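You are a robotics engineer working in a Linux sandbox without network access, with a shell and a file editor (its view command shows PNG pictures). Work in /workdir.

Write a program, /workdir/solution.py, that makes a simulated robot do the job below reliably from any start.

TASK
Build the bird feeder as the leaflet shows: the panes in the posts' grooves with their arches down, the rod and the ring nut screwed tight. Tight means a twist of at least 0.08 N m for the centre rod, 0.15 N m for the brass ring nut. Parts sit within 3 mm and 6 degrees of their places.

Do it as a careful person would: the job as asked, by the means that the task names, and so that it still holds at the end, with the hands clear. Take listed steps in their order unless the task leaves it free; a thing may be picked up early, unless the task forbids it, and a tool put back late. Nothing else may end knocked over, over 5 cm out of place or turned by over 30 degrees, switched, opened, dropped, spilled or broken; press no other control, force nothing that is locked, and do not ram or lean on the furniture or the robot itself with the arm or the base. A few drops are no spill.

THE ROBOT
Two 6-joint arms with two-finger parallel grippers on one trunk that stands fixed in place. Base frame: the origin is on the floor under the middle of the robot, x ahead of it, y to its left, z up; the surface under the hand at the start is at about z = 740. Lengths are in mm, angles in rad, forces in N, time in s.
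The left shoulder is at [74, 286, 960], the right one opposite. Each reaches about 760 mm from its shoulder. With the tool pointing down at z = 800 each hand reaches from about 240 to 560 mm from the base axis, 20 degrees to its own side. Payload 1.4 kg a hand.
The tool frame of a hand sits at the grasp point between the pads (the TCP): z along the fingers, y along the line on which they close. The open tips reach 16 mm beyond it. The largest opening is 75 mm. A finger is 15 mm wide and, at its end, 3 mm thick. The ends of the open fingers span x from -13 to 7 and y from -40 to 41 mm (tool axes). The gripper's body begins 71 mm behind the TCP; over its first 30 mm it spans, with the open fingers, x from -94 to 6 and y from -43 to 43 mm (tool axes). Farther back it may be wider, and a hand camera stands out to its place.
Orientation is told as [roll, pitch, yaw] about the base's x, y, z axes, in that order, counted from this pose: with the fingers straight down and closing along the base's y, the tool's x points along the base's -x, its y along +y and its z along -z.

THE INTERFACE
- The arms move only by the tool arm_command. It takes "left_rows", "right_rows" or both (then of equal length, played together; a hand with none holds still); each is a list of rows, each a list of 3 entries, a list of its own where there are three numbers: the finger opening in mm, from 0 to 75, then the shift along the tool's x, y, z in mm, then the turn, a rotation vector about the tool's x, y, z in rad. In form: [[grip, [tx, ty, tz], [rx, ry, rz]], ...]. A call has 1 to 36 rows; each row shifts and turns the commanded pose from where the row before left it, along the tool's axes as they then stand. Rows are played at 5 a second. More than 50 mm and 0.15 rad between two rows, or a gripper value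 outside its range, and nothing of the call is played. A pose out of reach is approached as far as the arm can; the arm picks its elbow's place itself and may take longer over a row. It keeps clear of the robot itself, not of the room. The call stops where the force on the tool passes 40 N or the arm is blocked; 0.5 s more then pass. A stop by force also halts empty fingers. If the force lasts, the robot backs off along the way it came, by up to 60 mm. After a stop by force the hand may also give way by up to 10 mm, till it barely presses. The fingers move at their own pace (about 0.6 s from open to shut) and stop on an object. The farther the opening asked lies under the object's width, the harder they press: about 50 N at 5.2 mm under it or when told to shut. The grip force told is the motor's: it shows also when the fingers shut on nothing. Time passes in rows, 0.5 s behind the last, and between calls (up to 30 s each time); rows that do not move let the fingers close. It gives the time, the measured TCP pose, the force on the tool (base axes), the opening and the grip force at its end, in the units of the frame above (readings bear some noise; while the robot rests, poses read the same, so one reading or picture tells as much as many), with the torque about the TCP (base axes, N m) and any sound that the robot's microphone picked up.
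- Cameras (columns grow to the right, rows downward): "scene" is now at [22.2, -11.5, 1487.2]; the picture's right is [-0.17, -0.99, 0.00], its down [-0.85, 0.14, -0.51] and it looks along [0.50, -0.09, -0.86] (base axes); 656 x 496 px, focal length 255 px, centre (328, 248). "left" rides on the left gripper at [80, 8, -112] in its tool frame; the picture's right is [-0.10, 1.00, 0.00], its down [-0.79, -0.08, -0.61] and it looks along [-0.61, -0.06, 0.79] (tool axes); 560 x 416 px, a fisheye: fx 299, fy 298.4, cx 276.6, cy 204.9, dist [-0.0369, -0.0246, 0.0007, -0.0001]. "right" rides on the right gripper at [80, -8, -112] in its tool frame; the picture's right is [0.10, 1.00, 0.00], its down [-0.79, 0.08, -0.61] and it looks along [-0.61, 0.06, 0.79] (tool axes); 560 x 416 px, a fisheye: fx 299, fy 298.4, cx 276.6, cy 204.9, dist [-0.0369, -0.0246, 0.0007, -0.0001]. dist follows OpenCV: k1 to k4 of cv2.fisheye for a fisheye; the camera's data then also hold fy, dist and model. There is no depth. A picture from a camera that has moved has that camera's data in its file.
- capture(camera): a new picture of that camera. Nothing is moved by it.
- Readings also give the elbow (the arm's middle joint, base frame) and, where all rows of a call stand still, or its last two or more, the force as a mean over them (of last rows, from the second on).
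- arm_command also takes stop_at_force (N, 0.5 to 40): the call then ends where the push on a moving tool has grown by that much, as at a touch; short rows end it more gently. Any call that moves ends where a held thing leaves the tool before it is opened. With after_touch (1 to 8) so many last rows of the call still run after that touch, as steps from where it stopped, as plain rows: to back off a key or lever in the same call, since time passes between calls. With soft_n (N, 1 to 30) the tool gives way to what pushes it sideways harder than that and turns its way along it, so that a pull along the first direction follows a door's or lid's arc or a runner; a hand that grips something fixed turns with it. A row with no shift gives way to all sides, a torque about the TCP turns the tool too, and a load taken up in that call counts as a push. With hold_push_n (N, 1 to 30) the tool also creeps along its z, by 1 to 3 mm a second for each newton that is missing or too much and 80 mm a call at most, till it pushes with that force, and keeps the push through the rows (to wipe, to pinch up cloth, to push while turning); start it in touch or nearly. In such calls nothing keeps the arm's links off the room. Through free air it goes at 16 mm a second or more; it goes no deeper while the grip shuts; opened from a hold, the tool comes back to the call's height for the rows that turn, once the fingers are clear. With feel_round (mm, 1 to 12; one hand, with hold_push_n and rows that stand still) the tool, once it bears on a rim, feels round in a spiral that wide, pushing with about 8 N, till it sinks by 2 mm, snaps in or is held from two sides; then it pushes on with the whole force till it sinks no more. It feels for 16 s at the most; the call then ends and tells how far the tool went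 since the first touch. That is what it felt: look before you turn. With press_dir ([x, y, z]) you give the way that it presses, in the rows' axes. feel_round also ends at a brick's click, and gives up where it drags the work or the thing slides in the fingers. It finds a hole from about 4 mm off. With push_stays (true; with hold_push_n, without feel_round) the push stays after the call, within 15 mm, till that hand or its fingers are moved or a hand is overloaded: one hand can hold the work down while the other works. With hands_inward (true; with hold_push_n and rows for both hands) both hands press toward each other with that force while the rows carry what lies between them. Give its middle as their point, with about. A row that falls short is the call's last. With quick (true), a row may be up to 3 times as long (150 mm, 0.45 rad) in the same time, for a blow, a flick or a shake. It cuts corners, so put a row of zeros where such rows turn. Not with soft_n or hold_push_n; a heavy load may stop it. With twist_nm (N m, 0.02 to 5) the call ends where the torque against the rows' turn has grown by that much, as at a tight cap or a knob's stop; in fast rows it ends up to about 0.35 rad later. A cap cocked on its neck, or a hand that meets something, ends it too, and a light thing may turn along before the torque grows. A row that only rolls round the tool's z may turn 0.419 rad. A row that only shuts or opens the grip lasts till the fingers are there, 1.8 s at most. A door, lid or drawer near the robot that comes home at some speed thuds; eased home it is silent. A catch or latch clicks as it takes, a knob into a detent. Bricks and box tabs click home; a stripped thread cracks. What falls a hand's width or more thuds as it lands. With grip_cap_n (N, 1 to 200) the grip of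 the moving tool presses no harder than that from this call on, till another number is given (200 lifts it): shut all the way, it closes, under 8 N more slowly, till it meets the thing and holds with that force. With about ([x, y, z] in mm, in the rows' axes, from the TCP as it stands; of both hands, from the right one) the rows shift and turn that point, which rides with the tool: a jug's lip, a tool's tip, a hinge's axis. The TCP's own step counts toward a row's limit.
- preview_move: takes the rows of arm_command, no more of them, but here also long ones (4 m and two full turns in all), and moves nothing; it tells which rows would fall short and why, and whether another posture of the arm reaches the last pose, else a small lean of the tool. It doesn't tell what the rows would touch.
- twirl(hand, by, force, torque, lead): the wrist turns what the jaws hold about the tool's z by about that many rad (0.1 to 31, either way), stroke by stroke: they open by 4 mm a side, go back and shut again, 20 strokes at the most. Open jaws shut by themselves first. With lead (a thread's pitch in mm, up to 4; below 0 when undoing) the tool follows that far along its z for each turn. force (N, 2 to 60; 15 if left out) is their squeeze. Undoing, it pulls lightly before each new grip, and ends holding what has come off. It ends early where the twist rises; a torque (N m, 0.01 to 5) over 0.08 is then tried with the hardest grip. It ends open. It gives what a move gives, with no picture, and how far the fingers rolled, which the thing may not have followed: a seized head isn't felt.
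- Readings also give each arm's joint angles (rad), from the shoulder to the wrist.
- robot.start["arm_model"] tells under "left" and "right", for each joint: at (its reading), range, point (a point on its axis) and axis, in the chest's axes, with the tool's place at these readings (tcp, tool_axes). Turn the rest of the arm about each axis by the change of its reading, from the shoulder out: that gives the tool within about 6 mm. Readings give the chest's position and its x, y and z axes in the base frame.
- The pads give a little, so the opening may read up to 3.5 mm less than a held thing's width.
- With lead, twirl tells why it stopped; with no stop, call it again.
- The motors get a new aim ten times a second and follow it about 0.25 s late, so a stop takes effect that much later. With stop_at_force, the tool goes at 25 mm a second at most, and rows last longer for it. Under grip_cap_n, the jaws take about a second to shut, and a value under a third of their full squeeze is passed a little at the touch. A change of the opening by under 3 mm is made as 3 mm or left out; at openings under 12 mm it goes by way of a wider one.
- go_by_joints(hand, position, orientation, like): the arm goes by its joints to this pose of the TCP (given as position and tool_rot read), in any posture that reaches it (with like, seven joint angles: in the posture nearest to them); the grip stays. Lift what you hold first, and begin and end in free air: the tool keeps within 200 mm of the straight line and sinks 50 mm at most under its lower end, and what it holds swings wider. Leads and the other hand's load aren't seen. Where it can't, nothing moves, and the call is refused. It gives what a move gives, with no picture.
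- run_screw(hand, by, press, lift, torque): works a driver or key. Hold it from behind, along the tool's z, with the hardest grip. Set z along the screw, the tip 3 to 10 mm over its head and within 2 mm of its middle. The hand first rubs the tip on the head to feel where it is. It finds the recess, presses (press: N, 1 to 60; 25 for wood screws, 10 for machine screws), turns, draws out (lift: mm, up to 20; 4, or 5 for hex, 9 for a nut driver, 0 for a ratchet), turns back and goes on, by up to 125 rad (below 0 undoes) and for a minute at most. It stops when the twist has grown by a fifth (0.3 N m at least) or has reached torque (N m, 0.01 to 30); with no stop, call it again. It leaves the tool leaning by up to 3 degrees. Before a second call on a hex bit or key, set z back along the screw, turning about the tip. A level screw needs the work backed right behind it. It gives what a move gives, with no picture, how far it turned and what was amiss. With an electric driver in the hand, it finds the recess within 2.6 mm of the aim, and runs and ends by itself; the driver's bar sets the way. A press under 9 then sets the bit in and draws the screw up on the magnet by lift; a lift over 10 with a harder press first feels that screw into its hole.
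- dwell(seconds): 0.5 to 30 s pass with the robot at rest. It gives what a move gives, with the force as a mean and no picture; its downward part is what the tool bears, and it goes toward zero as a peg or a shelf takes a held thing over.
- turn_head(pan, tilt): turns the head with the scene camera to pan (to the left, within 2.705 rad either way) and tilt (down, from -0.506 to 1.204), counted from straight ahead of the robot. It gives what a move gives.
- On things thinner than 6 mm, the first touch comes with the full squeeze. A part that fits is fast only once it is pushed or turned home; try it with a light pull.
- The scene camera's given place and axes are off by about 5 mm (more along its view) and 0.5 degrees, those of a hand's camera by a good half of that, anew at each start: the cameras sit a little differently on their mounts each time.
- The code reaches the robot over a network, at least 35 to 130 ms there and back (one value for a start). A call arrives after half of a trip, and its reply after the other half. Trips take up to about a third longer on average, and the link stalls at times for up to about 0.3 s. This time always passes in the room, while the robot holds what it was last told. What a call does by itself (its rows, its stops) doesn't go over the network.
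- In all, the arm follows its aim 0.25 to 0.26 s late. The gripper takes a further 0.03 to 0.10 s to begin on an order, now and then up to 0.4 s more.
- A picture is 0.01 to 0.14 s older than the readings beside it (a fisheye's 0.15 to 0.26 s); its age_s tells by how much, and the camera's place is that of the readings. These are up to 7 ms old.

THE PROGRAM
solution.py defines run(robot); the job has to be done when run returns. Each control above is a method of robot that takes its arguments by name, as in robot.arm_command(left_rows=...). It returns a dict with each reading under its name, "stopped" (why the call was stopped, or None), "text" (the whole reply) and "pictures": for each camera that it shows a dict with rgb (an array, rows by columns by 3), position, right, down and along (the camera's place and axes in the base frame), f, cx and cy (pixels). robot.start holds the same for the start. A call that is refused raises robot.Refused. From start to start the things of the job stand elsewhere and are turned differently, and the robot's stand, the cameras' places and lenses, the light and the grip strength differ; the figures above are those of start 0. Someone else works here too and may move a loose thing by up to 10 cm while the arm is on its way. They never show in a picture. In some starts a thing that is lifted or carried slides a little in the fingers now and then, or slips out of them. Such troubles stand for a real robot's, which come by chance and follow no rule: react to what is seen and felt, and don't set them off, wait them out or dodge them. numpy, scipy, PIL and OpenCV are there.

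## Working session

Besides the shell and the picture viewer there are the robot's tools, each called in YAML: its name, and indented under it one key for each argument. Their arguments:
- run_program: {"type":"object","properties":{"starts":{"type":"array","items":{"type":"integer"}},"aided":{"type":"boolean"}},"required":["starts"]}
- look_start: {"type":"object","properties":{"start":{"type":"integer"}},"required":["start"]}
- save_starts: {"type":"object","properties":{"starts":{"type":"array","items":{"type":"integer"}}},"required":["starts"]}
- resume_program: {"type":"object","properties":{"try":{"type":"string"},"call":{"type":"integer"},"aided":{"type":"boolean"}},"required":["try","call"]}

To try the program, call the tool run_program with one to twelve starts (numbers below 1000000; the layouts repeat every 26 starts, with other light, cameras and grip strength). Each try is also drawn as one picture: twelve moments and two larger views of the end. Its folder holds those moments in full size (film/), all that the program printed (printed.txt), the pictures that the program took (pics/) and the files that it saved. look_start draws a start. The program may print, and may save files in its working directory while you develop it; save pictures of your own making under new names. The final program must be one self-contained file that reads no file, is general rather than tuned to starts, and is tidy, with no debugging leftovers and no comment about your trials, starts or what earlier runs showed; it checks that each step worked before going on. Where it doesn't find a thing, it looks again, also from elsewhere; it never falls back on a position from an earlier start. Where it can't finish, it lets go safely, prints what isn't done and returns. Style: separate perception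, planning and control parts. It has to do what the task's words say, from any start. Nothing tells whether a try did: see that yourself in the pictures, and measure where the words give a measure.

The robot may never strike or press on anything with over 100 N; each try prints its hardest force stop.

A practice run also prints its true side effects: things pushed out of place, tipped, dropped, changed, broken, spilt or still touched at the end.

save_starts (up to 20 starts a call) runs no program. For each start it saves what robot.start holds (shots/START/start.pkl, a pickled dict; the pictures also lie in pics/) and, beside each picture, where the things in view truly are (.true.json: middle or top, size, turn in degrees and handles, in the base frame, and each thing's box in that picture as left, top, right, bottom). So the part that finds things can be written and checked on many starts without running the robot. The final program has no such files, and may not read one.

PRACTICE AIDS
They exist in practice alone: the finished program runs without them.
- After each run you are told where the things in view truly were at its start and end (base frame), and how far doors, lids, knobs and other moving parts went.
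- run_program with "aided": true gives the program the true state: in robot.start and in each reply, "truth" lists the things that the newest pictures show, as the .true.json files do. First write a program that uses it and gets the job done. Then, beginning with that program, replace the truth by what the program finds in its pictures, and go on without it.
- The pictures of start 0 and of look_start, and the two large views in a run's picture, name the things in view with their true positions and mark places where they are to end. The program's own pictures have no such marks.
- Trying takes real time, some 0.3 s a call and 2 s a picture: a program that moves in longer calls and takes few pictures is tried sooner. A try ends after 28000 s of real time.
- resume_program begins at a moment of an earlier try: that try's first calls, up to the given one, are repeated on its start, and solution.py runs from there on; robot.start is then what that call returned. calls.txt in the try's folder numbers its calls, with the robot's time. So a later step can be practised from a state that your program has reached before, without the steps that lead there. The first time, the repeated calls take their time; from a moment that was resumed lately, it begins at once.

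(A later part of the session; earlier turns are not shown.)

run_program:
  starts: [1,2,3,4,5,6,7,8,9,10,11,12]

```text
start 1: the program ran to its end; ended at 857 s after 337 calls; force stops 0; side effects: none; picture: runs/025_start1/film.png
truly, at the start (base frame, mm): feeder base middle [413.0, 183.0, 759.0], turned 0.0 degrees; seed cone middle [665.0, -224.0, 759.0], turned -14.0 degrees; grooved post middle [416.0, -166.0, 806.0], turned 90.0 degrees; feeder pane middle [414.0, -264.0, 793.0], turned -90.0 degrees; green perch middle [305.0, -29.0, 745.0], turned -133.0 degrees; grooved post middle [462.0, -166.0, 806.0], turned 90.0 degrees; feeder pane middle [454.0, -264.0, 793.0], turned -90.0 degrees; green perch middle [671.0, -7.0, 745.0], turned 70.0 degrees; grooved post middle [508.0, -166.0, 806.0], turned 90.0 degrees; feeder pane middle [494.0, -264.0, 793.0], turned -90.0 degrees; green perch middle [657.0, 110.0, 745.0], turned -16.0 degrees; grooved post middle [554.0, -166.0, 806.0], turned 90.0 degrees; feeder pane middle [534.0, -264.0, 793.0], turned -90.0 degrees; green perch middle [344.0, -161.0, 745.0], turned 71.0 degrees; top frame middle [354.0, 378.0, 746.0], turned 70.0 degrees; blue water cup middle [676.0, 174.0, 757.0], turned -79.0 degrees
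truly, at the end (base frame, mm): feeder base middle [327.0, 101.0, 759.0], turned -1.0 degrees; seed cone middle [327.0, 101.0, 784.0], turned 40.0 degrees; grooved post middle [416.0, -166.0, 806.0], turned 90.0 degrees; feeder pane middle [414.0, -264.0, 793.0], turned -90.0 degrees; green perch middle [279.0, -85.0, 745.0], turned -57.0 degrees; grooved post middle [462.0, -166.0, 806.0], turned 90.0 degrees; feeder pane middle [454.0, -264.0, 793.0], turned -90.0 degrees; green perch middle [671.0, -7.0, 745.0], turned 70.0 degrees; grooved post middle [508.0, -166.0, 806.0], turned 90.0 degrees; feeder pane middle [494.0, -264.0, 793.0], turned -90.0 degrees; green perch middle [657.0, 110.0, 745.0], turned -16.0 degrees; grooved post middle [554.0, -166.0, 806.0], turned 90.0 degrees; feeder pane middle [534.0, -264.0, 793.0], turned -90.0 degrees; green perch middle [290.0, -189.0, 745.0], turned 67.0 degrees; top frame middle [354.0, 378.0, 746.0], turned 70.0 degrees; blue water cup middle [676.0, 174.0, 757.0], turned -79.0 degrees
Trying again: the rod doesn't get tight
Trying again: the cup doesn't sit in its place
Trying again: the right arm stopped: stopped in row 5 (right hand): the held thing left the tool; the commanded pose is now the measured one
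Trying again: the cup is out of reach
<run_path>.Trouble: the cup is out of reach ['2 x cup']
calls 337 sim 857 wait 922 cpu 32

start 2: the program ran to its end; ended at 1879 s after 1043 calls; force stops 0; side effects: feeder perch is still touched; picture: runs/025_start2/film.png
truly, at the start (base frame, mm): feeder base middle [487.0, 2.0, 759.0], turned -91.0 degrees; seed cone middle [320.0, -343.0, 759.0], turned -18.0 degrees; grooved post middle [416.0, -316.0, 806.0], turned 90.0 degrees; feeder pane middle [414.0, -414.0, 793.0], turned -90.0 degrees; green perch middle [616.0, -105.0, 745.0], turned 73.0 degrees; grooved post middle [462.0, -316.0, 806.0], turned 90.0 degrees; feeder pane middle [454.0, -414.0, 793.0], turned -90.0 degrees; green perch middle [238.0, -95.0, 745.0], turned 102.0 degrees; grooved post middle [508.0, -316.0, 806.0], turned 90.0 degrees; feeder pane middle [494.0, -414.0, 793.0], turned -90.0 degrees; green perch middle [688.0, -294.0, 745.0], turned -94.0 degrees; grooved post middle [554.0, -316.0, 806.0], turned 90.0 degrees; feeder pane middle [534.0, -414.0, 793.0], turned -90.0 degrees; green perch middle [338.0, -56.0, 745.0], turned -82.0 degrees; top frame middle [382.0, 213.0, 746.0], turned -77.0 degrees; blue water cup middle [545.0, 277.0, 757.0], turned 27.0 degrees
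truly, at the end (base frame, mm): feeder base middle [319.0, 1.0, 759.0], turned -90.0 degrees; seed cone middle [318.0, 2.0, 784.0], turned 13.0 degrees; grooved post middle [363.0, -43.0, 815.0], turned 90.0 degrees; feeder pane middle [273.0, 1.0, 814.0], turned 91.0 degrees; green perch middle [402.0, 2.0, 786.0], turned 91.0 degrees; grooved post middle [274.0, -44.0, 815.0], turned 0.0 degrees; feeder pane middle [319.0, -43.0, 814.0], turned 1.0 degrees; green perch middle [319.0, 114.0, 786.0], turned 0.0 degrees; grooved post middle [274.0, 46.0, 815.0], turned -90.0 degrees; feeder pane middle [318.0, 46.0, 814.0], turned 1.0 degrees; green perch middle [325.0, -473.0, 756.0], turned 13.0 degrees; grooved post middle [363.0, 47.0, 815.0], turned 180.0 degrees; feeder pane middle [363.0, 2.0, 814.0], turned 90.0 degrees; green perch middle [320.0, -112.0, 786.0], turned -179.0 degrees; top frame middle [319.0, 2.0, 871.0], turned -180.0 degrees; blue water cup middle [319.0, 83.0, 770.0], turned -46.0 degrees
Trying again: the rod wasn't seen in front of the fingers
Trying again: the pane doesn't go in
Trying again: no way to the seat for the perch
Trying again: the right arm stopped: stopped in row 14 (right hand): the held thing left the tool; the commanded pose is now the measured one
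Trying again: no way to the seat for the perch
<run_path>.Trouble: no free place for the perch ['1 x perch']
Trying again: no free place for the perch
Trying again: no free place for the perch
Trying again: no free place for the perch
clear: <run_path>.Trouble: no free place for the perch
calls 1043 sim 1879 wait 2469 cpu 137

start 3: the program ran to its end; ended at 1354 s after 811 calls; force stops 0; side effects: none; picture: runs/025_start3/film.png
truly, at the start (base frame, mm): feeder base middle [515.0, -60.0, 759.0], turned 9.0 degrees; seed cone middle [713.0, -344.0, 759.0], turned -32.0 degrees; grooved post middle [416.0, -366.0, 806.0], turned 90.0 degrees; feeder pane middle [414.0, -464.0, 793.0], turned -90.0 degrees; green perch middle [742.0, -83.0, 745.0], turned -70.0 degrees; grooved post middle [462.0, -366.0, 806.0], turned 90.0 degrees; feeder pane middle [454.0, -464.0, 793.0], turned -90.0 degrees; green perch middle [277.0, -530.0, 745.0], turned 161.0 degrees; grooved post middle [508.0, -366.0, 806.0], turned 90.0 degrees; feeder pane middle [494.0, -464.0, 793.0], turned -90.0 degrees; green perch middle [723.0, -208.0, 745.0], turned 167.0 degrees; grooved post middle [554.0, -366.0, 806.0], turned 90.0 degrees; feeder pane middle [534.0, -464.0, 793.0], turned -90.0 degrees; green perch middle [227.0, -237.0, 745.0], turned 178.0 degrees; top frame middle [362.0, 142.0, 746.0], turned -74.0 degrees; blue water cup middle [306.0, 28.0, 757.0], turned -57.0 degrees
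truly, at the end (base frame, mm): feeder base middle [331.0, 2.0, 759.0], turned 1.0 degrees; seed cone middle [332.0, 2.0, 784.0], turned 125.0 degrees; grooved post middle [284.0, 47.0, 815.0], turned -89.0 degrees; feeder pane middle [329.0, 48.0, 814.0], turned 2.0 degrees; green perch middle [742.0, -83.0, 745.0], turned -70.0 degrees; grooved post middle [287.0, -43.0, 815.0], turned 4.0 degrees; feeder pane middle [285.0, 1.0, 814.0], turned 91.0 degrees; green perch middle [277.0, -530.0, 745.0], turned 161.0 degrees; grooved post middle [374.0, 48.0, 815.0], turned -179.0 degrees; feeder pane middle [333.0, -43.0, 814.0], turned 0.0 degrees; green perch middle [723.0, -208.0, 745.0], turned 167.0 degrees; grooved post middle [430.0, -60.0, 785.0], turned 73.0 degrees; feeder pane middle [377.0, 3.0, 814.0], turned 93.0 degrees; green perch middle [227.0, -237.0, 745.0], turned 178.0 degrees; top frame middle [240.0, 201.0, 746.0], turned -176.0 degrees; blue water cup middle [413.0, 5.0, 770.0], turned 31.0 degrees
Trying again: no clear way for the left arm
Trying again: the frame doesn't go in
Trying again: the frame doesn't go in
Trying again: the frame doesn't go in
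<run_path>.Trouble: the frame doesn't go in ['1 x frame']
calls 811 sim 1354 wait 1899 cpu 103

start 4: the program ran to its end; ended at 73 s after 29 calls; force stops 0; side effects: feeder frame is still touched; picture: runs/025_start4/film.png
truly, at the start (base frame, mm): feeder base middle [490.0, -56.0, 759.0], turned -90.0 degrees; seed cone middle [732.0, -456.0, 759.0], turned 72.0 degrees; grooved post middle [416.0, -366.0, 806.0], turned 90.0 degrees; feeder pane middle [414.0, -464.0, 793.0], turned -90.0 degrees; green perch middle [243.0, -334.0, 745.0], turned 130.0 degrees; grooved post middle [462.0, -366.0, 806.0], turned 90.0 degrees; feeder pane middle [454.0, -464.0, 793.0], turned -90.0 degrees; green perch middle [747.0, -164.0, 745.0], turned 95.0 degrees; grooved post middle [508.0, -366.0, 806.0], turned 90.0 degrees; feeder pane middle [494.0, -464.0, 793.0], turned -90.0 degrees; green perch middle [678.0, -127.0, 745.0], turned -41.0 degrees; grooved post middle [554.0, -366.0, 806.0], turned 90.0 degrees; feeder pane middle [534.0, -464.0, 793.0], turned -90.0 degrees; green perch middle [333.0, -150.0, 745.0], turned -60.0 degrees; top frame middle [388.0, 156.0, 746.0], turned -79.0 degrees; blue water cup middle [608.0, 212.0, 757.0], turned -39.0 degrees
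truly, at the end (base frame, mm): feeder base middle [490.0, -56.0, 759.0], turned -90.0 degrees; seed cone middle [732.0, -456.0, 759.0], turned 72.0 degrees; grooved post middle [416.0, -366.0, 806.0], turned 90.0 degrees; feeder pane middle [414.0, -464.0, 793.0], turned -90.0 degrees; green perch middle [243.0, -334.0, 745.0], turned 130.0 degrees; grooved post middle [462.0, -366.0, 806.0], turned 90.0 degrees; feeder pane middle [454.0, -464.0, 793.0], turned -90.0 degrees; green perch middle [747.0, -164.0, 745.0], turned 95.0 degrees; grooved post middle [508.0, -366.0, 806.0], turned 90.0 degrees; feeder pane middle [494.0, -464.0, 793.0], turned -90.0 degrees; green perch middle [678.0, -127.0, 745.0], turned -41.0 degrees; grooved post middle [554.0, -366.0, 806.0], turned 90.0 degrees; feeder pane middle [534.0, -464.0, 793.0], turned -90.0 degrees; green perch middle [333.0, -150.0, 745.0], turned -60.0 degrees; top frame middle [387.0, 156.0, 756.0], turned -80.0 degrees; blue water cup middle [608.0, 212.0, 757.0], turned -39.0 degrees
Trying again: no free place for the frame
Trying again: no free place for the frame
Trying again: no free place for the frame
<run_path>.Trouble: no free place for the frame ['1 x rod']
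Trying again: no free place for the frame
Trying again: no free place for the frame
Trying again: no free place for the frame
clear: <run_path>.Trouble: no free place for the frame
calls 29 sim 73 wait 58 cpu 7

start 5: the program ran to its end; ended at 1783 s after 993 calls; force stops 0; side effects: none; picture: runs/025_start5/film.png
truly, at the start (base frame, mm): feeder base middle [506.0, 40.0, 759.0], turned -90.0 degrees; seed cone middle [590.0, -469.0, 759.0], turned 40.0 degrees; grooved post middle [416.0, -266.0, 806.0], turned 90.0 degrees; feeder pane middle [414.0, -364.0, 793.0], turned -90.0 degrees; green perch middle [679.0, 44.0, 745.0], turned -109.0 degrees; grooved post middle [462.0, -266.0, 806.0], turned 90.0 degrees; feeder pane middle [454.0, -364.0, 793.0], turned -90.0 degrees; green perch middle [292.0, -356.0, 745.0], turned -36.0 degrees; grooved post middle [508.0, -266.0, 806.0], turned 90.0 degrees; feeder pane middle [494.0, -364.0, 793.0], turned -90.0 degrees; green perch middle [687.0, -278.0, 745.0], turned -50.0 degrees; grooved post middle [554.0, -266.0, 806.0], turned 90.0 degrees; feeder pane middle [534.0, -364.0, 793.0], turned -90.0 degrees; green perch middle [277.0, -140.0, 745.0], turned 4.0 degrees; top frame middle [327.0, 256.0, 746.0], turned -28.0 degrees; blue water cup middle [476.0, 295.0, 757.0], turned 99.0 degrees
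truly, at the end (base frame, mm): feeder base middle [319.0, 39.0, 759.0], turned -90.0 degrees; seed cone middle [318.0, 39.0, 784.0], turned 128.0 degrees; feeder pane middle [363.0, 39.0, 814.0], turned 91.0 degrees; green perch middle [318.0, 152.0, 786.0], turned 180.0 degrees; grooved post middle [274.0, -6.0, 815.0], turned -1.0 degrees; feeder pane middle [274.0, 39.0, 814.0], turned 91.0 degrees; green perch middle [320.0, -74.0, 786.0], turned -179.0 degrees; grooved post middle [273.0, 84.0, 815.0], turned -88.0 degrees; green perch middle [322.0, -438.0, 745.0], turned 118.0 degrees; grooved post middle [363.0, 85.0, 815.0], turned -180.0 degrees; feeder pane middle [318.0, 85.0, 814.0], turned 1.0 degrees; green perch middle [401.0, 39.0, 786.0], turned 91.0 degrees; top frame middle [319.0, 38.0, 871.0], turned 91.0 degrees; blue water cup middle [318.0, 120.0, 770.0], turned -6.0 degrees; blue water cup middle [319.0, -44.0, 770.0], turned 62.0 degrees; feeder roof middle [428.0, 526.0, 770.0], turned -80.0 degrees
Trying again: the fingers shut to 0 mm on the perch
Trying again: the fingers shut to 0 mm on the perch
Trying again: no way to the seat for the perch
Trying again: no way to the seat for the perch
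<run_path>.Trouble: no way to the seat for the perch ['1 x perch']
calls 993 sim 1784 wait 2179 cpu 131

start 6: the program ran to its end; ended at 2047 s after 989 calls; force stops 0; side effects: none; picture: runs/025_start6/film.png
truly, at the start (base frame, mm): feeder base middle [493.0, 31.0, 759.0], turned 154.0 degrees; seed cone middle [626.0, -489.0, 759.0], turned 82.0 degrees; grooved post middle [416.0, -266.0, 806.0], turned 90.0 degrees; feeder pane middle [414.0, -364.0, 793.0], turned -90.0 degrees; green perch middle [722.0, -244.0, 745.0], turned 14.0 degrees; grooved post middle [462.0, -266.0, 806.0], turned 90.0 degrees; feeder pane middle [454.0, -364.0, 793.0], turned -90.0 degrees; green perch middle [290.0, -347.0, 745.0], turned -143.0 degrees; grooved post middle [508.0, -266.0, 806.0], turned 90.0 degrees; feeder pane middle [494.0, -364.0, 793.0], turned -90.0 degrees; green perch middle [229.0, -143.0, 745.0], turned 143.0 degrees; grooved post middle [554.0, -266.0, 806.0], turned 90.0 degrees; feeder pane middle [534.0, -364.0, 793.0], turned -90.0 degrees; green perch middle [724.0, -169.0, 745.0], turned -125.0 degrees; top frame middle [252.0, 158.0, 746.0], turned -23.0 degrees; blue water cup middle [437.0, 302.0, 757.0], turned -110.0 degrees
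truly, at the end (base frame, mm): feeder base middle [327.0, -2.0, 759.0], turned 179.0 degrees; grooved post middle [371.0, -48.0, 815.0], turned 88.0 degrees; grooved post middle [280.0, -45.0, 815.0], turned -1.0 degrees; green perch middle [325.0, -84.0, 786.0], turned 179.0 degrees; grooved post middle [283.0, 45.0, 815.0], turned -92.0 degrees; green perch middle [328.0, 82.0, 786.0], turned -1.0 degrees; feeder pane middle [281.0, -1.0, 814.0], turned 89.0 degrees; green perch middle [214.0, 1.0, 786.0], turned -92.0 degrees; blue water cup middle [245.0, 0.0, 770.0], turned -50.0 degrees; feeder roof middle [327.0, -2.0, 901.0], turned 178.0 degrees; copper washer middle [327.0, -2.0, 936.0], turned 65.0 degrees; centre rod middle [327.0, -2.0, 858.0], turned -17.0 degrees; brass ring nut middle [327.0, -1.0, 963.0], turned -85.0 degrees; press block middle [345.0, 838.0, 752.0], turned 0.0 degrees
Trying again: the rod doesn't get tight
Trying again: the fingers shut to 0 mm on the perch
calls 989 sim 2047 wait 3213 cpu 112

start 7: the program ran to its end; ended at 107 s after 46 calls; force stops 0; side effects: feeder perch is still touched; picture: runs/025_start7/film.png
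truly, at the start (base frame, mm): feeder base middle [490.0, 44.0, 759.0], turned -90.0 degrees; seed cone middle [241.0, -275.0, 759.0], turned -125.0 degrees; grooved post middle [416.0, -266.0, 806.0], turned 90.0 degrees; feeder pane middle [414.0, -364.0, 793.0], turned -90.0 degrees; green perch middle [317.0, -37.0, 745.0], turned 83.0 degrees; grooved post middle [462.0, -266.0, 806.0], turned 90.0 degrees; feeder pane middle [454.0, -364.0, 793.0], turned -90.0 degrees; green perch middle [657.0, -119.0, 745.0], turned -2.0 degrees; grooved post middle [508.0, -266.0, 806.0], turned 90.0 degrees; feeder pane middle [494.0, -364.0, 793.0], turned -90.0 degrees; green perch middle [471.0, -300.0, 752.0], turned -180.0 degrees; grooved post middle [554.0, -266.0, 806.0], turned 90.0 degrees; feeder pane middle [534.0, -364.0, 793.0], turned -90.0 degrees; green perch middle [660.0, -388.0, 745.0], turned 20.0 degrees; top frame middle [261.0, 129.0, 746.0], turned 28.0 degrees; blue water cup middle [573.0, 201.0, 757.0], turned 94.0 degrees
truly, at the end (base frame, mm): feeder base middle [490.0, 44.0, 759.0], turned -90.0 degrees; seed cone middle [241.0, -275.0, 759.0], turned -125.0 degrees; green perch middle [317.0, -36.0, 757.0], turned 82.0 degrees; green perch middle [657.0, -119.0, 745.0], turned -2.0 degrees; feeder pane middle [494.0, -364.0, 793.0], turned -90.0 degrees; feeder pane middle [534.0, -364.0, 793.0], turned -90.0 degrees; green perch middle [660.0, -388.0, 745.0], turned 20.0 degrees; top frame middle [284.0, 282.0, 746.0], turned 57.0 degrees; blue water cup middle [573.0, 201.0, 757.0], turned 94.0 degrees; blue water cup middle [683.0, -3.0, 757.0], turned -118.0 degrees; feeder roof middle [461.0, 459.0, 770.0], turned 101.0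 degrees; copper washer middle [492.0, 258.0, 745.0], turned -88.0 degrees; centre rod middle [420.0, -466.0, 836.0], turned -90.0 degrees; brass ring nut middle [607.0, 328.0, 753.0], turned 115.0 degrees; press block middle [345.0, 838.0, 752.0], turned 0.0 degrees
Trying again: no free place for the perch
Trying again: no free place for the perch
Trying again: no free place for the perch
<run_path>.Trouble: no free place for the perch ['1 x rod']
Trying again: no free place for the perch
Trying again: no free place for the perch
Trying again: no free place for the perch
clear: <run_path>.Trouble: no free place for the perch
calls 46 sim 107 wait 89 cpu 10

start 8: the program ran to its end; ended at 1673 s after 862 calls; force stops 0; side effects: none; picture: runs/025_start8/film.png
truly, at the start (base frame, mm): feeder base middle [431.0, -68.0, 759.0], turned -174.0 degrees; seed cone middle [316.0, -578.0, 759.0], turned 11.0 degrees; grooved post middle [416.0, -366.0, 806.0], turned 90.0 degrees; feeder pane middle [414.0, -464.0, 793.0], turned -90.0 degrees; green perch middle [421.0, -262.0, 764.0], turned -90.0 degrees; grooved post middle [462.0, -366.0, 806.0], turned 90.0 degrees; feeder pane middle [454.0, -464.0, 793.0], turned -90.0 degrees; green perch middle [324.0, -437.0, 745.0], turned 32.0 degrees; grooved post middle [508.0, -366.0, 806.0], turned 90.0 degrees; feeder pane middle [494.0, -464.0, 793.0], turned -90.0 degrees; green perch middle [650.0, -188.0, 745.0], turned 35.0 degrees; grooved post middle [554.0, -366.0, 806.0], turned 90.0 degrees; feeder pane middle [534.0, -464.0, 793.0], turned -90.0 degrees; green perch middle [342.0, -283.0, 745.0], turned 105.0 degrees; top frame middle [463.0, 133.0, 746.0], turned -75.0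 degrees; blue water cup middle [570.0, 254.0, 757.0], turned 99.0 degrees
truly, at the end (base frame, mm): feeder base middle [322.0, -4.0, 759.0], turned -179.0 degrees; grooved post middle [276.0, 41.0, 815.0], turned -89.0 degrees; feeder pane middle [277.0, -3.0, 814.0], turned 91.0 degrees; green perch middle [210.0, -5.0, 786.0], turned -89.0 degrees; grooved post middle [278.0, -50.0, 815.0], turned 0.0 degrees; blue water cup middle [240.0, -4.0, 770.0], turned 41.0 degrees; feeder roof middle [322.0, -3.0, 901.0], turned 1.0 degrees; copper washer middle [321.0, -4.0, 936.0], turned -83.0 degrees; brass ring nut middle [322.0, -4.0, 963.0], turned 104.0 degrees; press block middle [345.0, 738.0, 752.0], turned 0.0 degrees; press block middle [345.0, 793.0, 752.0], turned 0.0 degrees; yellow grip middle [458.0, 718.0, 762.0], turned -90.0 degrees; yellow grip middle [458.0, 773.0, 762.0], turned -90.0 degrees
calls 862 sim 1673 wait 2820 cpu 106

start 9: the program ran to its end; ended at 1062 s after 573 calls; force stops 0; side effects: none; picture: runs/025_start9/film.png
truly, at the start (base frame, mm): feeder base middle [407.0, 35.0, 759.0], turned 90.0 degrees; seed cone middle [319.0, -409.0, 759.0], turned -35.0 degrees; grooved post middle [466.0, -266.0, 806.0], turned 90.0 degrees; feeder pane middle [464.0, -364.0, 793.0], turned -90.0 degrees; green perch middle [344.0, -193.0, 745.0], turned -179.0 degrees; grooved post middle [512.0, -266.0, 806.0], turned 90.0 degrees; feeder pane middle [504.0, -364.0, 793.0], turned -90.0 degrees; green perch middle [348.0, -295.0, 745.0], turned -137.0 degrees; grooved post middle [558.0, -266.0, 806.0], turned 90.0 degrees; feeder pane middle [544.0, -364.0, 793.0], turned -90.0 degrees; green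 perch middle [619.0, 34.0, 745.0], turned -93.0 degrees; grooved post middle [604.0, -266.0, 806.0], turned 90.0 degrees; feeder pane middle [584.0, -364.0, 793.0], turned -90.0 degrees; green perch middle [732.0, -122.0, 745.0], turned -43.0 degrees; top frame middle [495.0, 256.0, 746.0], turned -90.0 degrees; blue water cup middle [303.0, 197.0, 757.0], turned -11.0 degrees
truly, at the end (base frame, mm): feeder base middle [323.0, 5.0, 759.0], turned 90.0 degrees; seed cone middle [323.0, 4.0, 784.0], turned 41.0 degrees; grooved post middle [369.0, -40.0, 815.0], turned 89.0 degrees; feeder pane middle [277.0, 6.0, 814.0], turned 90.0 degrees; green perch middle [344.0, -193.0, 745.0], turned -179.0 degrees; grooved post middle [276.0, 75.0, 814.0], turned -91.0 degrees; feeder pane middle [324.0, -40.0, 814.0], turned 0.0 degrees; green perch middle [348.0, -295.0, 745.0], turned -137.0 degrees; grooved post middle [374.0, 51.0, 816.0], turned 180.0 degrees; feeder pane middle [325.0, 51.0, 815.0], turned 1.0 degrees; green perch middle [619.0, 34.0, 745.0], turned -93.0 degrees; grooved post middle [278.0, -40.0, 815.0], turned 0.0 degrees; feeder pane middle [584.0, -364.0, 793.0], turned -90.0 degrees; green perch middle [732.0, -122.0, 745.0], turned -43.0 degrees; top frame middle [495.0, 256.0, 746.0], turned -90.0 degrees; blue water cup middle [322.0, -77.0, 770.0], turned -11.0 degrees
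Trying again: the pane sticks on its way down
Trying again: the pane is out of reach
Trying again: the pane is out of reach
Trying again: the pane is out of reach
<run_path>.Trouble: the pane is out of reach ['1 x pane']
calls 573 sim 1062 wait 1350 cpu 69

start 10: the program ran to its end; ended at 1678 s after 851 calls; force stops 0; side effects: none; picture: runs/025_start10/film.png
truly, at the start (base frame, mm): feeder base middle [539.0, -44.0, 759.0], turned 85.0 degrees; seed cone middle [677.0, -559.0, 759.0], turned 52.0 degrees; grooved post middle [416.0, -366.0, 806.0], turned 90.0 degrees; feeder pane middle [414.0, -464.0, 793.0], turned -90.0 degrees; green perch middle [625.0, -439.0, 745.0], turned -16.0 degrees; grooved post middle [462.0, -366.0, 806.0], turned 90.0 degrees; feeder pane middle [454.0, -464.0, 793.0], turned -90.0 degrees; green perch middle [797.0, -257.0, 745.0], turned -93.0 degrees; grooved post middle [508.0, -366.0, 806.0], turned 90.0 degrees; feeder pane middle [494.0, -464.0, 793.0], turned -90.0 degrees; green perch middle [246.0, -319.0, 745.0], turned -132.0 degrees; grooved post middle [554.0, -366.0, 806.0], turned 90.0 degrees; feeder pane middle [534.0, -464.0, 793.0], turned -90.0 degrees; green perch middle [292.0, -500.0, 745.0], turned -87.0 degrees; top frame middle [459.0, 163.0, 746.0], turned -86.0 degrees; blue water cup middle [292.0, 105.0, 757.0], turned 62.0 degrees
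truly, at the end (base frame, mm): feeder base middle [325.0, 0.0, 759.0], turned 91.0 degrees; feeder pane middle [281.0, -1.0, 814.0], turned 91.0 degrees; green perch middle [323.0, 113.0, 786.0], turned -179.0 degrees; grooved post middle [279.0, 44.0, 815.0], turned -89.0 degrees; green perch middle [835.0, -258.0, 745.0], turned -92.0 degrees; grooved post middle [369.0, 45.0, 815.0], turned -178.0 degrees; feeder pane middle [371.0, 0.0, 814.0], turned 91.0 degrees; green perch middle [327.0, -113.0, 786.0], turned 1.0 degrees; grooved post middle [281.0, -46.0, 815.0], turned 1.0 degrees; feeder pane middle [325.0, 44.0, 814.0], turned 1.0 degrees; green perch middle [407.0, 1.0, 786.0], turned 91.0 degrees; top frame middle [326.0, -1.0, 871.0], turned 91.0 degrees; blue water cup middle [326.0, -82.0, 770.0], turned -87.0 degrees; blue water cup middle [324.0, 82.0, 770.0], turned -28.0 degrees; feeder roof middle [423.0, 404.0, 770.0], turned 81.0 degrees; copper washer middle [245.0, 178.0, 745.0], turned -124.0 degrees
Trying again: the rod doesn't get tight
Trying again: the perch is out of reach
Trying again: the perch is out of reach
Trying again: the perch is out of reach
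<run_path>.Trouble: the perch is out of reach ['1 x perch']
calls 851 sim 1678 wait 2126 cpu 103

start 11: the program ran to its end; ended at 978 s after 516 calls; force stops 0; side effects: feeder pane is still touched; picture: runs/025_start11/film.png
truly, at the start (base frame, mm): feeder base middle [462.0, 135.0, 759.0], turned 89.0 degrees; seed cone middle [310.0, -275.0, 759.0], turned -149.0 degrees; grooved post middle [416.0, -166.0, 806.0], turned 90.0 degrees; feeder pane middle [414.0, -264.0, 793.0], turned -90.0 degrees; green perch middle [325.0, -97.0, 745.0], turned 138.0 degrees; grooved post middle [462.0, -166.0, 806.0], turned 90.0 degrees; feeder pane middle [454.0, -264.0, 793.0], turned -90.0 degrees; green perch middle [506.0, -397.0, 745.0], turned 122.0 degrees; grooved post middle [508.0, -166.0, 806.0], turned 90.0 degrees; feeder pane middle [494.0, -264.0, 793.0], turned -90.0 degrees; green perch middle [307.0, 180.0, 745.0], turned -71.0 degrees; grooved post middle [554.0, -166.0, 806.0], turned 90.0 degrees; feeder pane middle [534.0, -264.0, 793.0], turned -90.0 degrees; green perch middle [691.0, -139.0, 745.0], turned 9.0 degrees; top frame middle [366.0, 375.0, 746.0], turned -31.0 degrees; blue water cup middle [582.0, 399.0, 757.0], turned -151.0 degrees
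truly, at the end (base frame, mm): feeder base middle [317.0, 128.0, 759.0], turned 89.0 degrees; seed cone middle [317.0, 129.0, 784.0], turned 57.0 degrees; grooved post middle [272.0, 173.0, 815.0], turned -90.0 degrees; feeder pane middle [271.0, 129.0, 814.0], turned -91.0 degrees; green perch middle [325.0, -97.0, 745.0], turned 138.0 degrees; grooved post middle [361.0, 83.0, 815.0], turned 90.0 degrees; feeder pane middle [315.0, 83.0, 814.0], turned -180.0 degrees; green perch middle [506.0, -397.0, 745.0], turned 122.0 degrees; grooved post middle [271.0, 83.0, 815.0], turned -1.0 degrees; feeder pane middle [361.0, 129.0, 814.0], turned -91.0 degrees; green perch middle [259.0, 456.0, 745.0], turned 18.0 degrees; grooved post middle [363.0, 173.0, 815.0], turned 175.0 degrees; feeder pane middle [533.0, -264.0, 827.0], turned -90.0 degrees; green perch middle [691.0, -139.0, 745.0], turned 9.0 degrees; top frame middle [366.0, 375.0, 746.0], turned -31.0 degrees; blue water cup middle [318.0, 209.0, 770.0], turned 104.0 degrees
Trying again: the rod doesn't come onto its line
Trying again: no way to the seat for the pane
Trying again: no way to the seat for the pane
Trying again: no way to the seat for the pane
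<run_path>.Trouble: no way to the seat for the pane ['1 x pane']
Trying again: no free place for the pane
Trying again: no free place for the pane
Trying again: no free place for the pane
clear: <run_path>.Trouble: no free place for the pane
calls 516 sim 978 wait 1258 cpu 62

start 12: the program ran to its end; ended at 60 s after 22 calls; force stops 0; side effects: none; picture: runs/025_start12/film.png
truly, at the start (base frame, mm): feeder base middle [540.0, 94.0, 759.0], turned -90.0 degrees; seed cone middle [306.0, -241.0, 759.0], turned 171.0 degrees; grooved post middle [466.0, -216.0, 806.0], turned 90.0 degrees; feeder pane middle [464.0, -314.0, 793.0], turned -90.0 degrees; green perch middle [369.0, -128.0, 745.0], turned -101.0 degrees; grooved post middle [512.0, -216.0, 806.0], turned 90.0 degrees; feeder pane middle [504.0, -314.0, 793.0], turned -90.0 degrees; green perch middle [663.0, 96.0, 745.0], turned 85.0 degrees; grooved post middle [558.0, -216.0, 806.0], turned 90.0 degrees; feeder pane middle [544.0, -314.0, 793.0], turned -90.0 degrees; green perch middle [556.0, -112.0, 764.0], turned -90.0 degrees; grooved post middle [604.0, -216.0, 806.0], turned 90.0 degrees; feeder pane middle [584.0, -314.0, 793.0], turned -90.0 degrees; green perch middle [751.0, -92.0, 745.0], turned 122.0 degrees; top frame middle [544.0, 310.0, 746.0], turned -93.0 degrees; blue water cup middle [728.0, 76.0, 757.0], turned 73.0 degrees
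truly, at the end (base frame, mm): feeder base middle [540.0, 94.0, 759.0], turned -90.0 degrees; seed cone middle [306.0, -241.0, 759.0], turned 171.0 degrees; grooved post middle [466.0, -216.0, 806.0], turned 90.0 degrees; feeder pane middle [464.0, -314.0, 793.0], turned -90.0 degrees; green perch middle [369.0, -128.0, 745.0], turned -101.0 degrees; grooved post middle [512.0, -216.0, 806.0], turned 90.0 degrees; feeder pane middle [504.0, -314.0, 793.0], turned -90.0 degrees; green perch middle [663.0, 96.0, 745.0], turned 85.0 degrees; grooved post middle [558.0, -216.0, 806.0], turned 90.0 degrees; feeder pane middle [544.0, -314.0, 793.0], turned -90.0 degrees; green perch middle [556.0, -112.0, 764.0], turned -90.0 degrees; grooved post middle [604.0, -216.0, 806.0], turned 90.0 degrees; feeder pane middle [584.0, -314.0, 793.0], turned -90.0 degrees; green perch middle [751.0, -92.0, 745.0], turned 122.0 degrees; top frame middle [544.0, 310.0, 746.0], turned -93.0 degrees; blue water cup middle [728.0, 76.0, 757.0], turned 73.0 degrees
Trying again: no way for the base past the holders
Trying again: no way for the base past the holders
Trying again: no way for the base past the holders
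<run_path>.Trouble: no way for the base past the holders ['1 x rod']
calls 22 sim 59 wait 46 cpu 5
```

```bash
cd /workdir; grep "stroke\|step \|ring yaw\|TROUBLE" runs/024_start0/dev.txt | cut -c14-120 | tr -s ' ' | head -50; for s in 1 2 3 5 6 8 9 10 11; do echo -n "$s: "; grep " stroke " runs/025_start$s/dev.txt | awk '{printf "%d ", $6*100}'; echo; done
```

```text
 stroke 44 twist 0.03 base yaw 1.564 z 6.1
 stroke 44 twist -0.01 base yaw 1.565 z 5.4
 stroke 44 twist -0.01 base yaw 1.565 z 4.8
 stroke 44 twist 0.03 base yaw 1.565 z 4.2
 stroke 44 twist 0.02 base yaw 1.565 z 3.6
 stroke 44 twist -0.04 base yaw 1.565 z 3.0
 stroke 44 twist 0.02 base yaw 1.565 z 2.4
 stroke 44 twist 0.06 base yaw 1.565 z 2.2
 stroke 44 twist 0.02 base yaw 1.565 z 1.6
 stroke 44 twist 0.0 base yaw 1.565 z 1.0
 stroke 44 twist 0.25 base yaw 1.565 z 0.9
 stroke 44 twist 0.45 base yaw 1.565 z 0.3
ring yaw 1.87 0.6301369863013698
step 1 lag 0.043 M 0.45 F [-3.3, 0.1, -2.7] gap 25.2 []
step 2 lag 0.043 M 0.58 F [3.0, -4.3, 0.3] gap 25.2 []
step 3 lag 0.026 M 0.36 F [-3.2, 0.2, -1.6] gap 25.2 []
step 4 lag 0.021 M 0.29 F [-0.5, 0.2, -2.1] gap 25.2 []
step 5 lag 0.03 M 0.41 F [-0.1, -1.7, -0.5] gap 25.2 []
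step 6 lag 0.031 M 0.42 F [-2.5, 0.8, -1.2] gap 24.8 []
step 7 lag 0.041 M 0.5 F [-3.0, 0.9, -1.5] gap 25.2 []
step 8 lag 0.037 M 0.41 F [-2.0, 2.7, -3.6] gap 25.2 []
ring yaw 1.82 0.7027027027027027
1: 1 0 -1 1 -1 1 1 6 5 1 3 11 6 6 5 4 13 4 2 9 10 2 7 4 4 9 7 4 3 14 8 0 10 
2: 3 1 0 1 6 -1 -1 3 -5 5 10 3 4 13 6 7 5 3 22 
3: 4 4 2 -4 -1 7 6 0 -7 -1 13 15 12 
5: 1 5 0 -5 0 0 0 -7 8 -3 6 4 2 8 8 1 4 10 8 7 9 
6: -1 6 -5 0 5 3 -1 -5 -4 8 1 7 3 5 6 5 5 2 7 2 0 8 4 7 6 8 2 6 6 7 11 4 7 6 6 10 12 6 3 6 3 6 -1 5 7 -1 3 12 20 31 
8: 1 0 3 2 7 5 -5 -1 -3 0 8 6 10 12 7 -3 -3 2 0 -5 2 9 3 3 30 44 
9: 8 5 5 5 2 5 -2 3 1 12 5 6 11 
10: 1 0 -5 4 3 -1 5 4 2 -3 6 3 7 6 3 5 7 6 2 4 6 8 4 13 14 12 16 12 
11: 1 1 2 3 1 -1 2 4 2 -3 14 24 
```

```bash
cd /workdir; ls; wc -l src/*; ls runs | tail -30; ls tmp
```

```text
build.py
pics
runs
shots
solution.py
src
start0
tmp
   143 src/a_geom.py
   156 src/b_shape.py
    54 src/c_robot.py
   310 src/c_things.py
   218 src/d_vision.py
   180 src/e_arm.py
   200 src/f_world.py
   263 src/g_find.py
   211 src/i_route.py
   267 src/j_grasp.py
    72 src/k_site.py
   115 src/m_drive.py
   192 src/n_skills.py
   252 src/o_fit.py
   154 src/p_job.py
  2787 total
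014_start0
015_start0
016_start0
017_start0
018_start0
019_start0
020_start10
020_start12
020_start16
020_start17
020_start3
020_start5
020_start7
020_start9
021_start0
022_start0
023_start0
024_start0
025_start1
025_start10
025_start11
025_start12
025_start2
025_start3
025_start4
025_start5
025_start6
025_start7
025_start8
025_start9
_all.py
a.png
an1.py
an10.py
an11.py
an12.py
an13.py
an14.py
an15.py
an16.py
an17.py
an2.py
an3.py
an4.py
an5.py
an6.py
an7.py
an8.py
an9.py
b.png
ba.py
bl.py
c.png
cache_008_start0.pkl
cache_008_start1.pkl
cache_008_start8.pkl
cal.py
cal1.pkl
cam.py
cp.py
d.png
dev.py
dv.py
e.png
e.py
ed.py
exlib.py
gather.py
lag.py
lag2.py
lag3.py
lg.sh
lib.py
mont.py
o.png
r1.py
rec.py
resume.txt
s1.py
s2.py
s3.py
sheet.py
sheet0.png
sheet12.png
sheet18.png
sheet6.png
sites.py
t1.py
t2.py
t3.py
t4.py
t5.py
t6.py
t7.py
t8.py
t9.py
x1.py
x2.py
x3.py
x4.py
x5.py
x6.py
z1.py
z2.py
zoom.py
```

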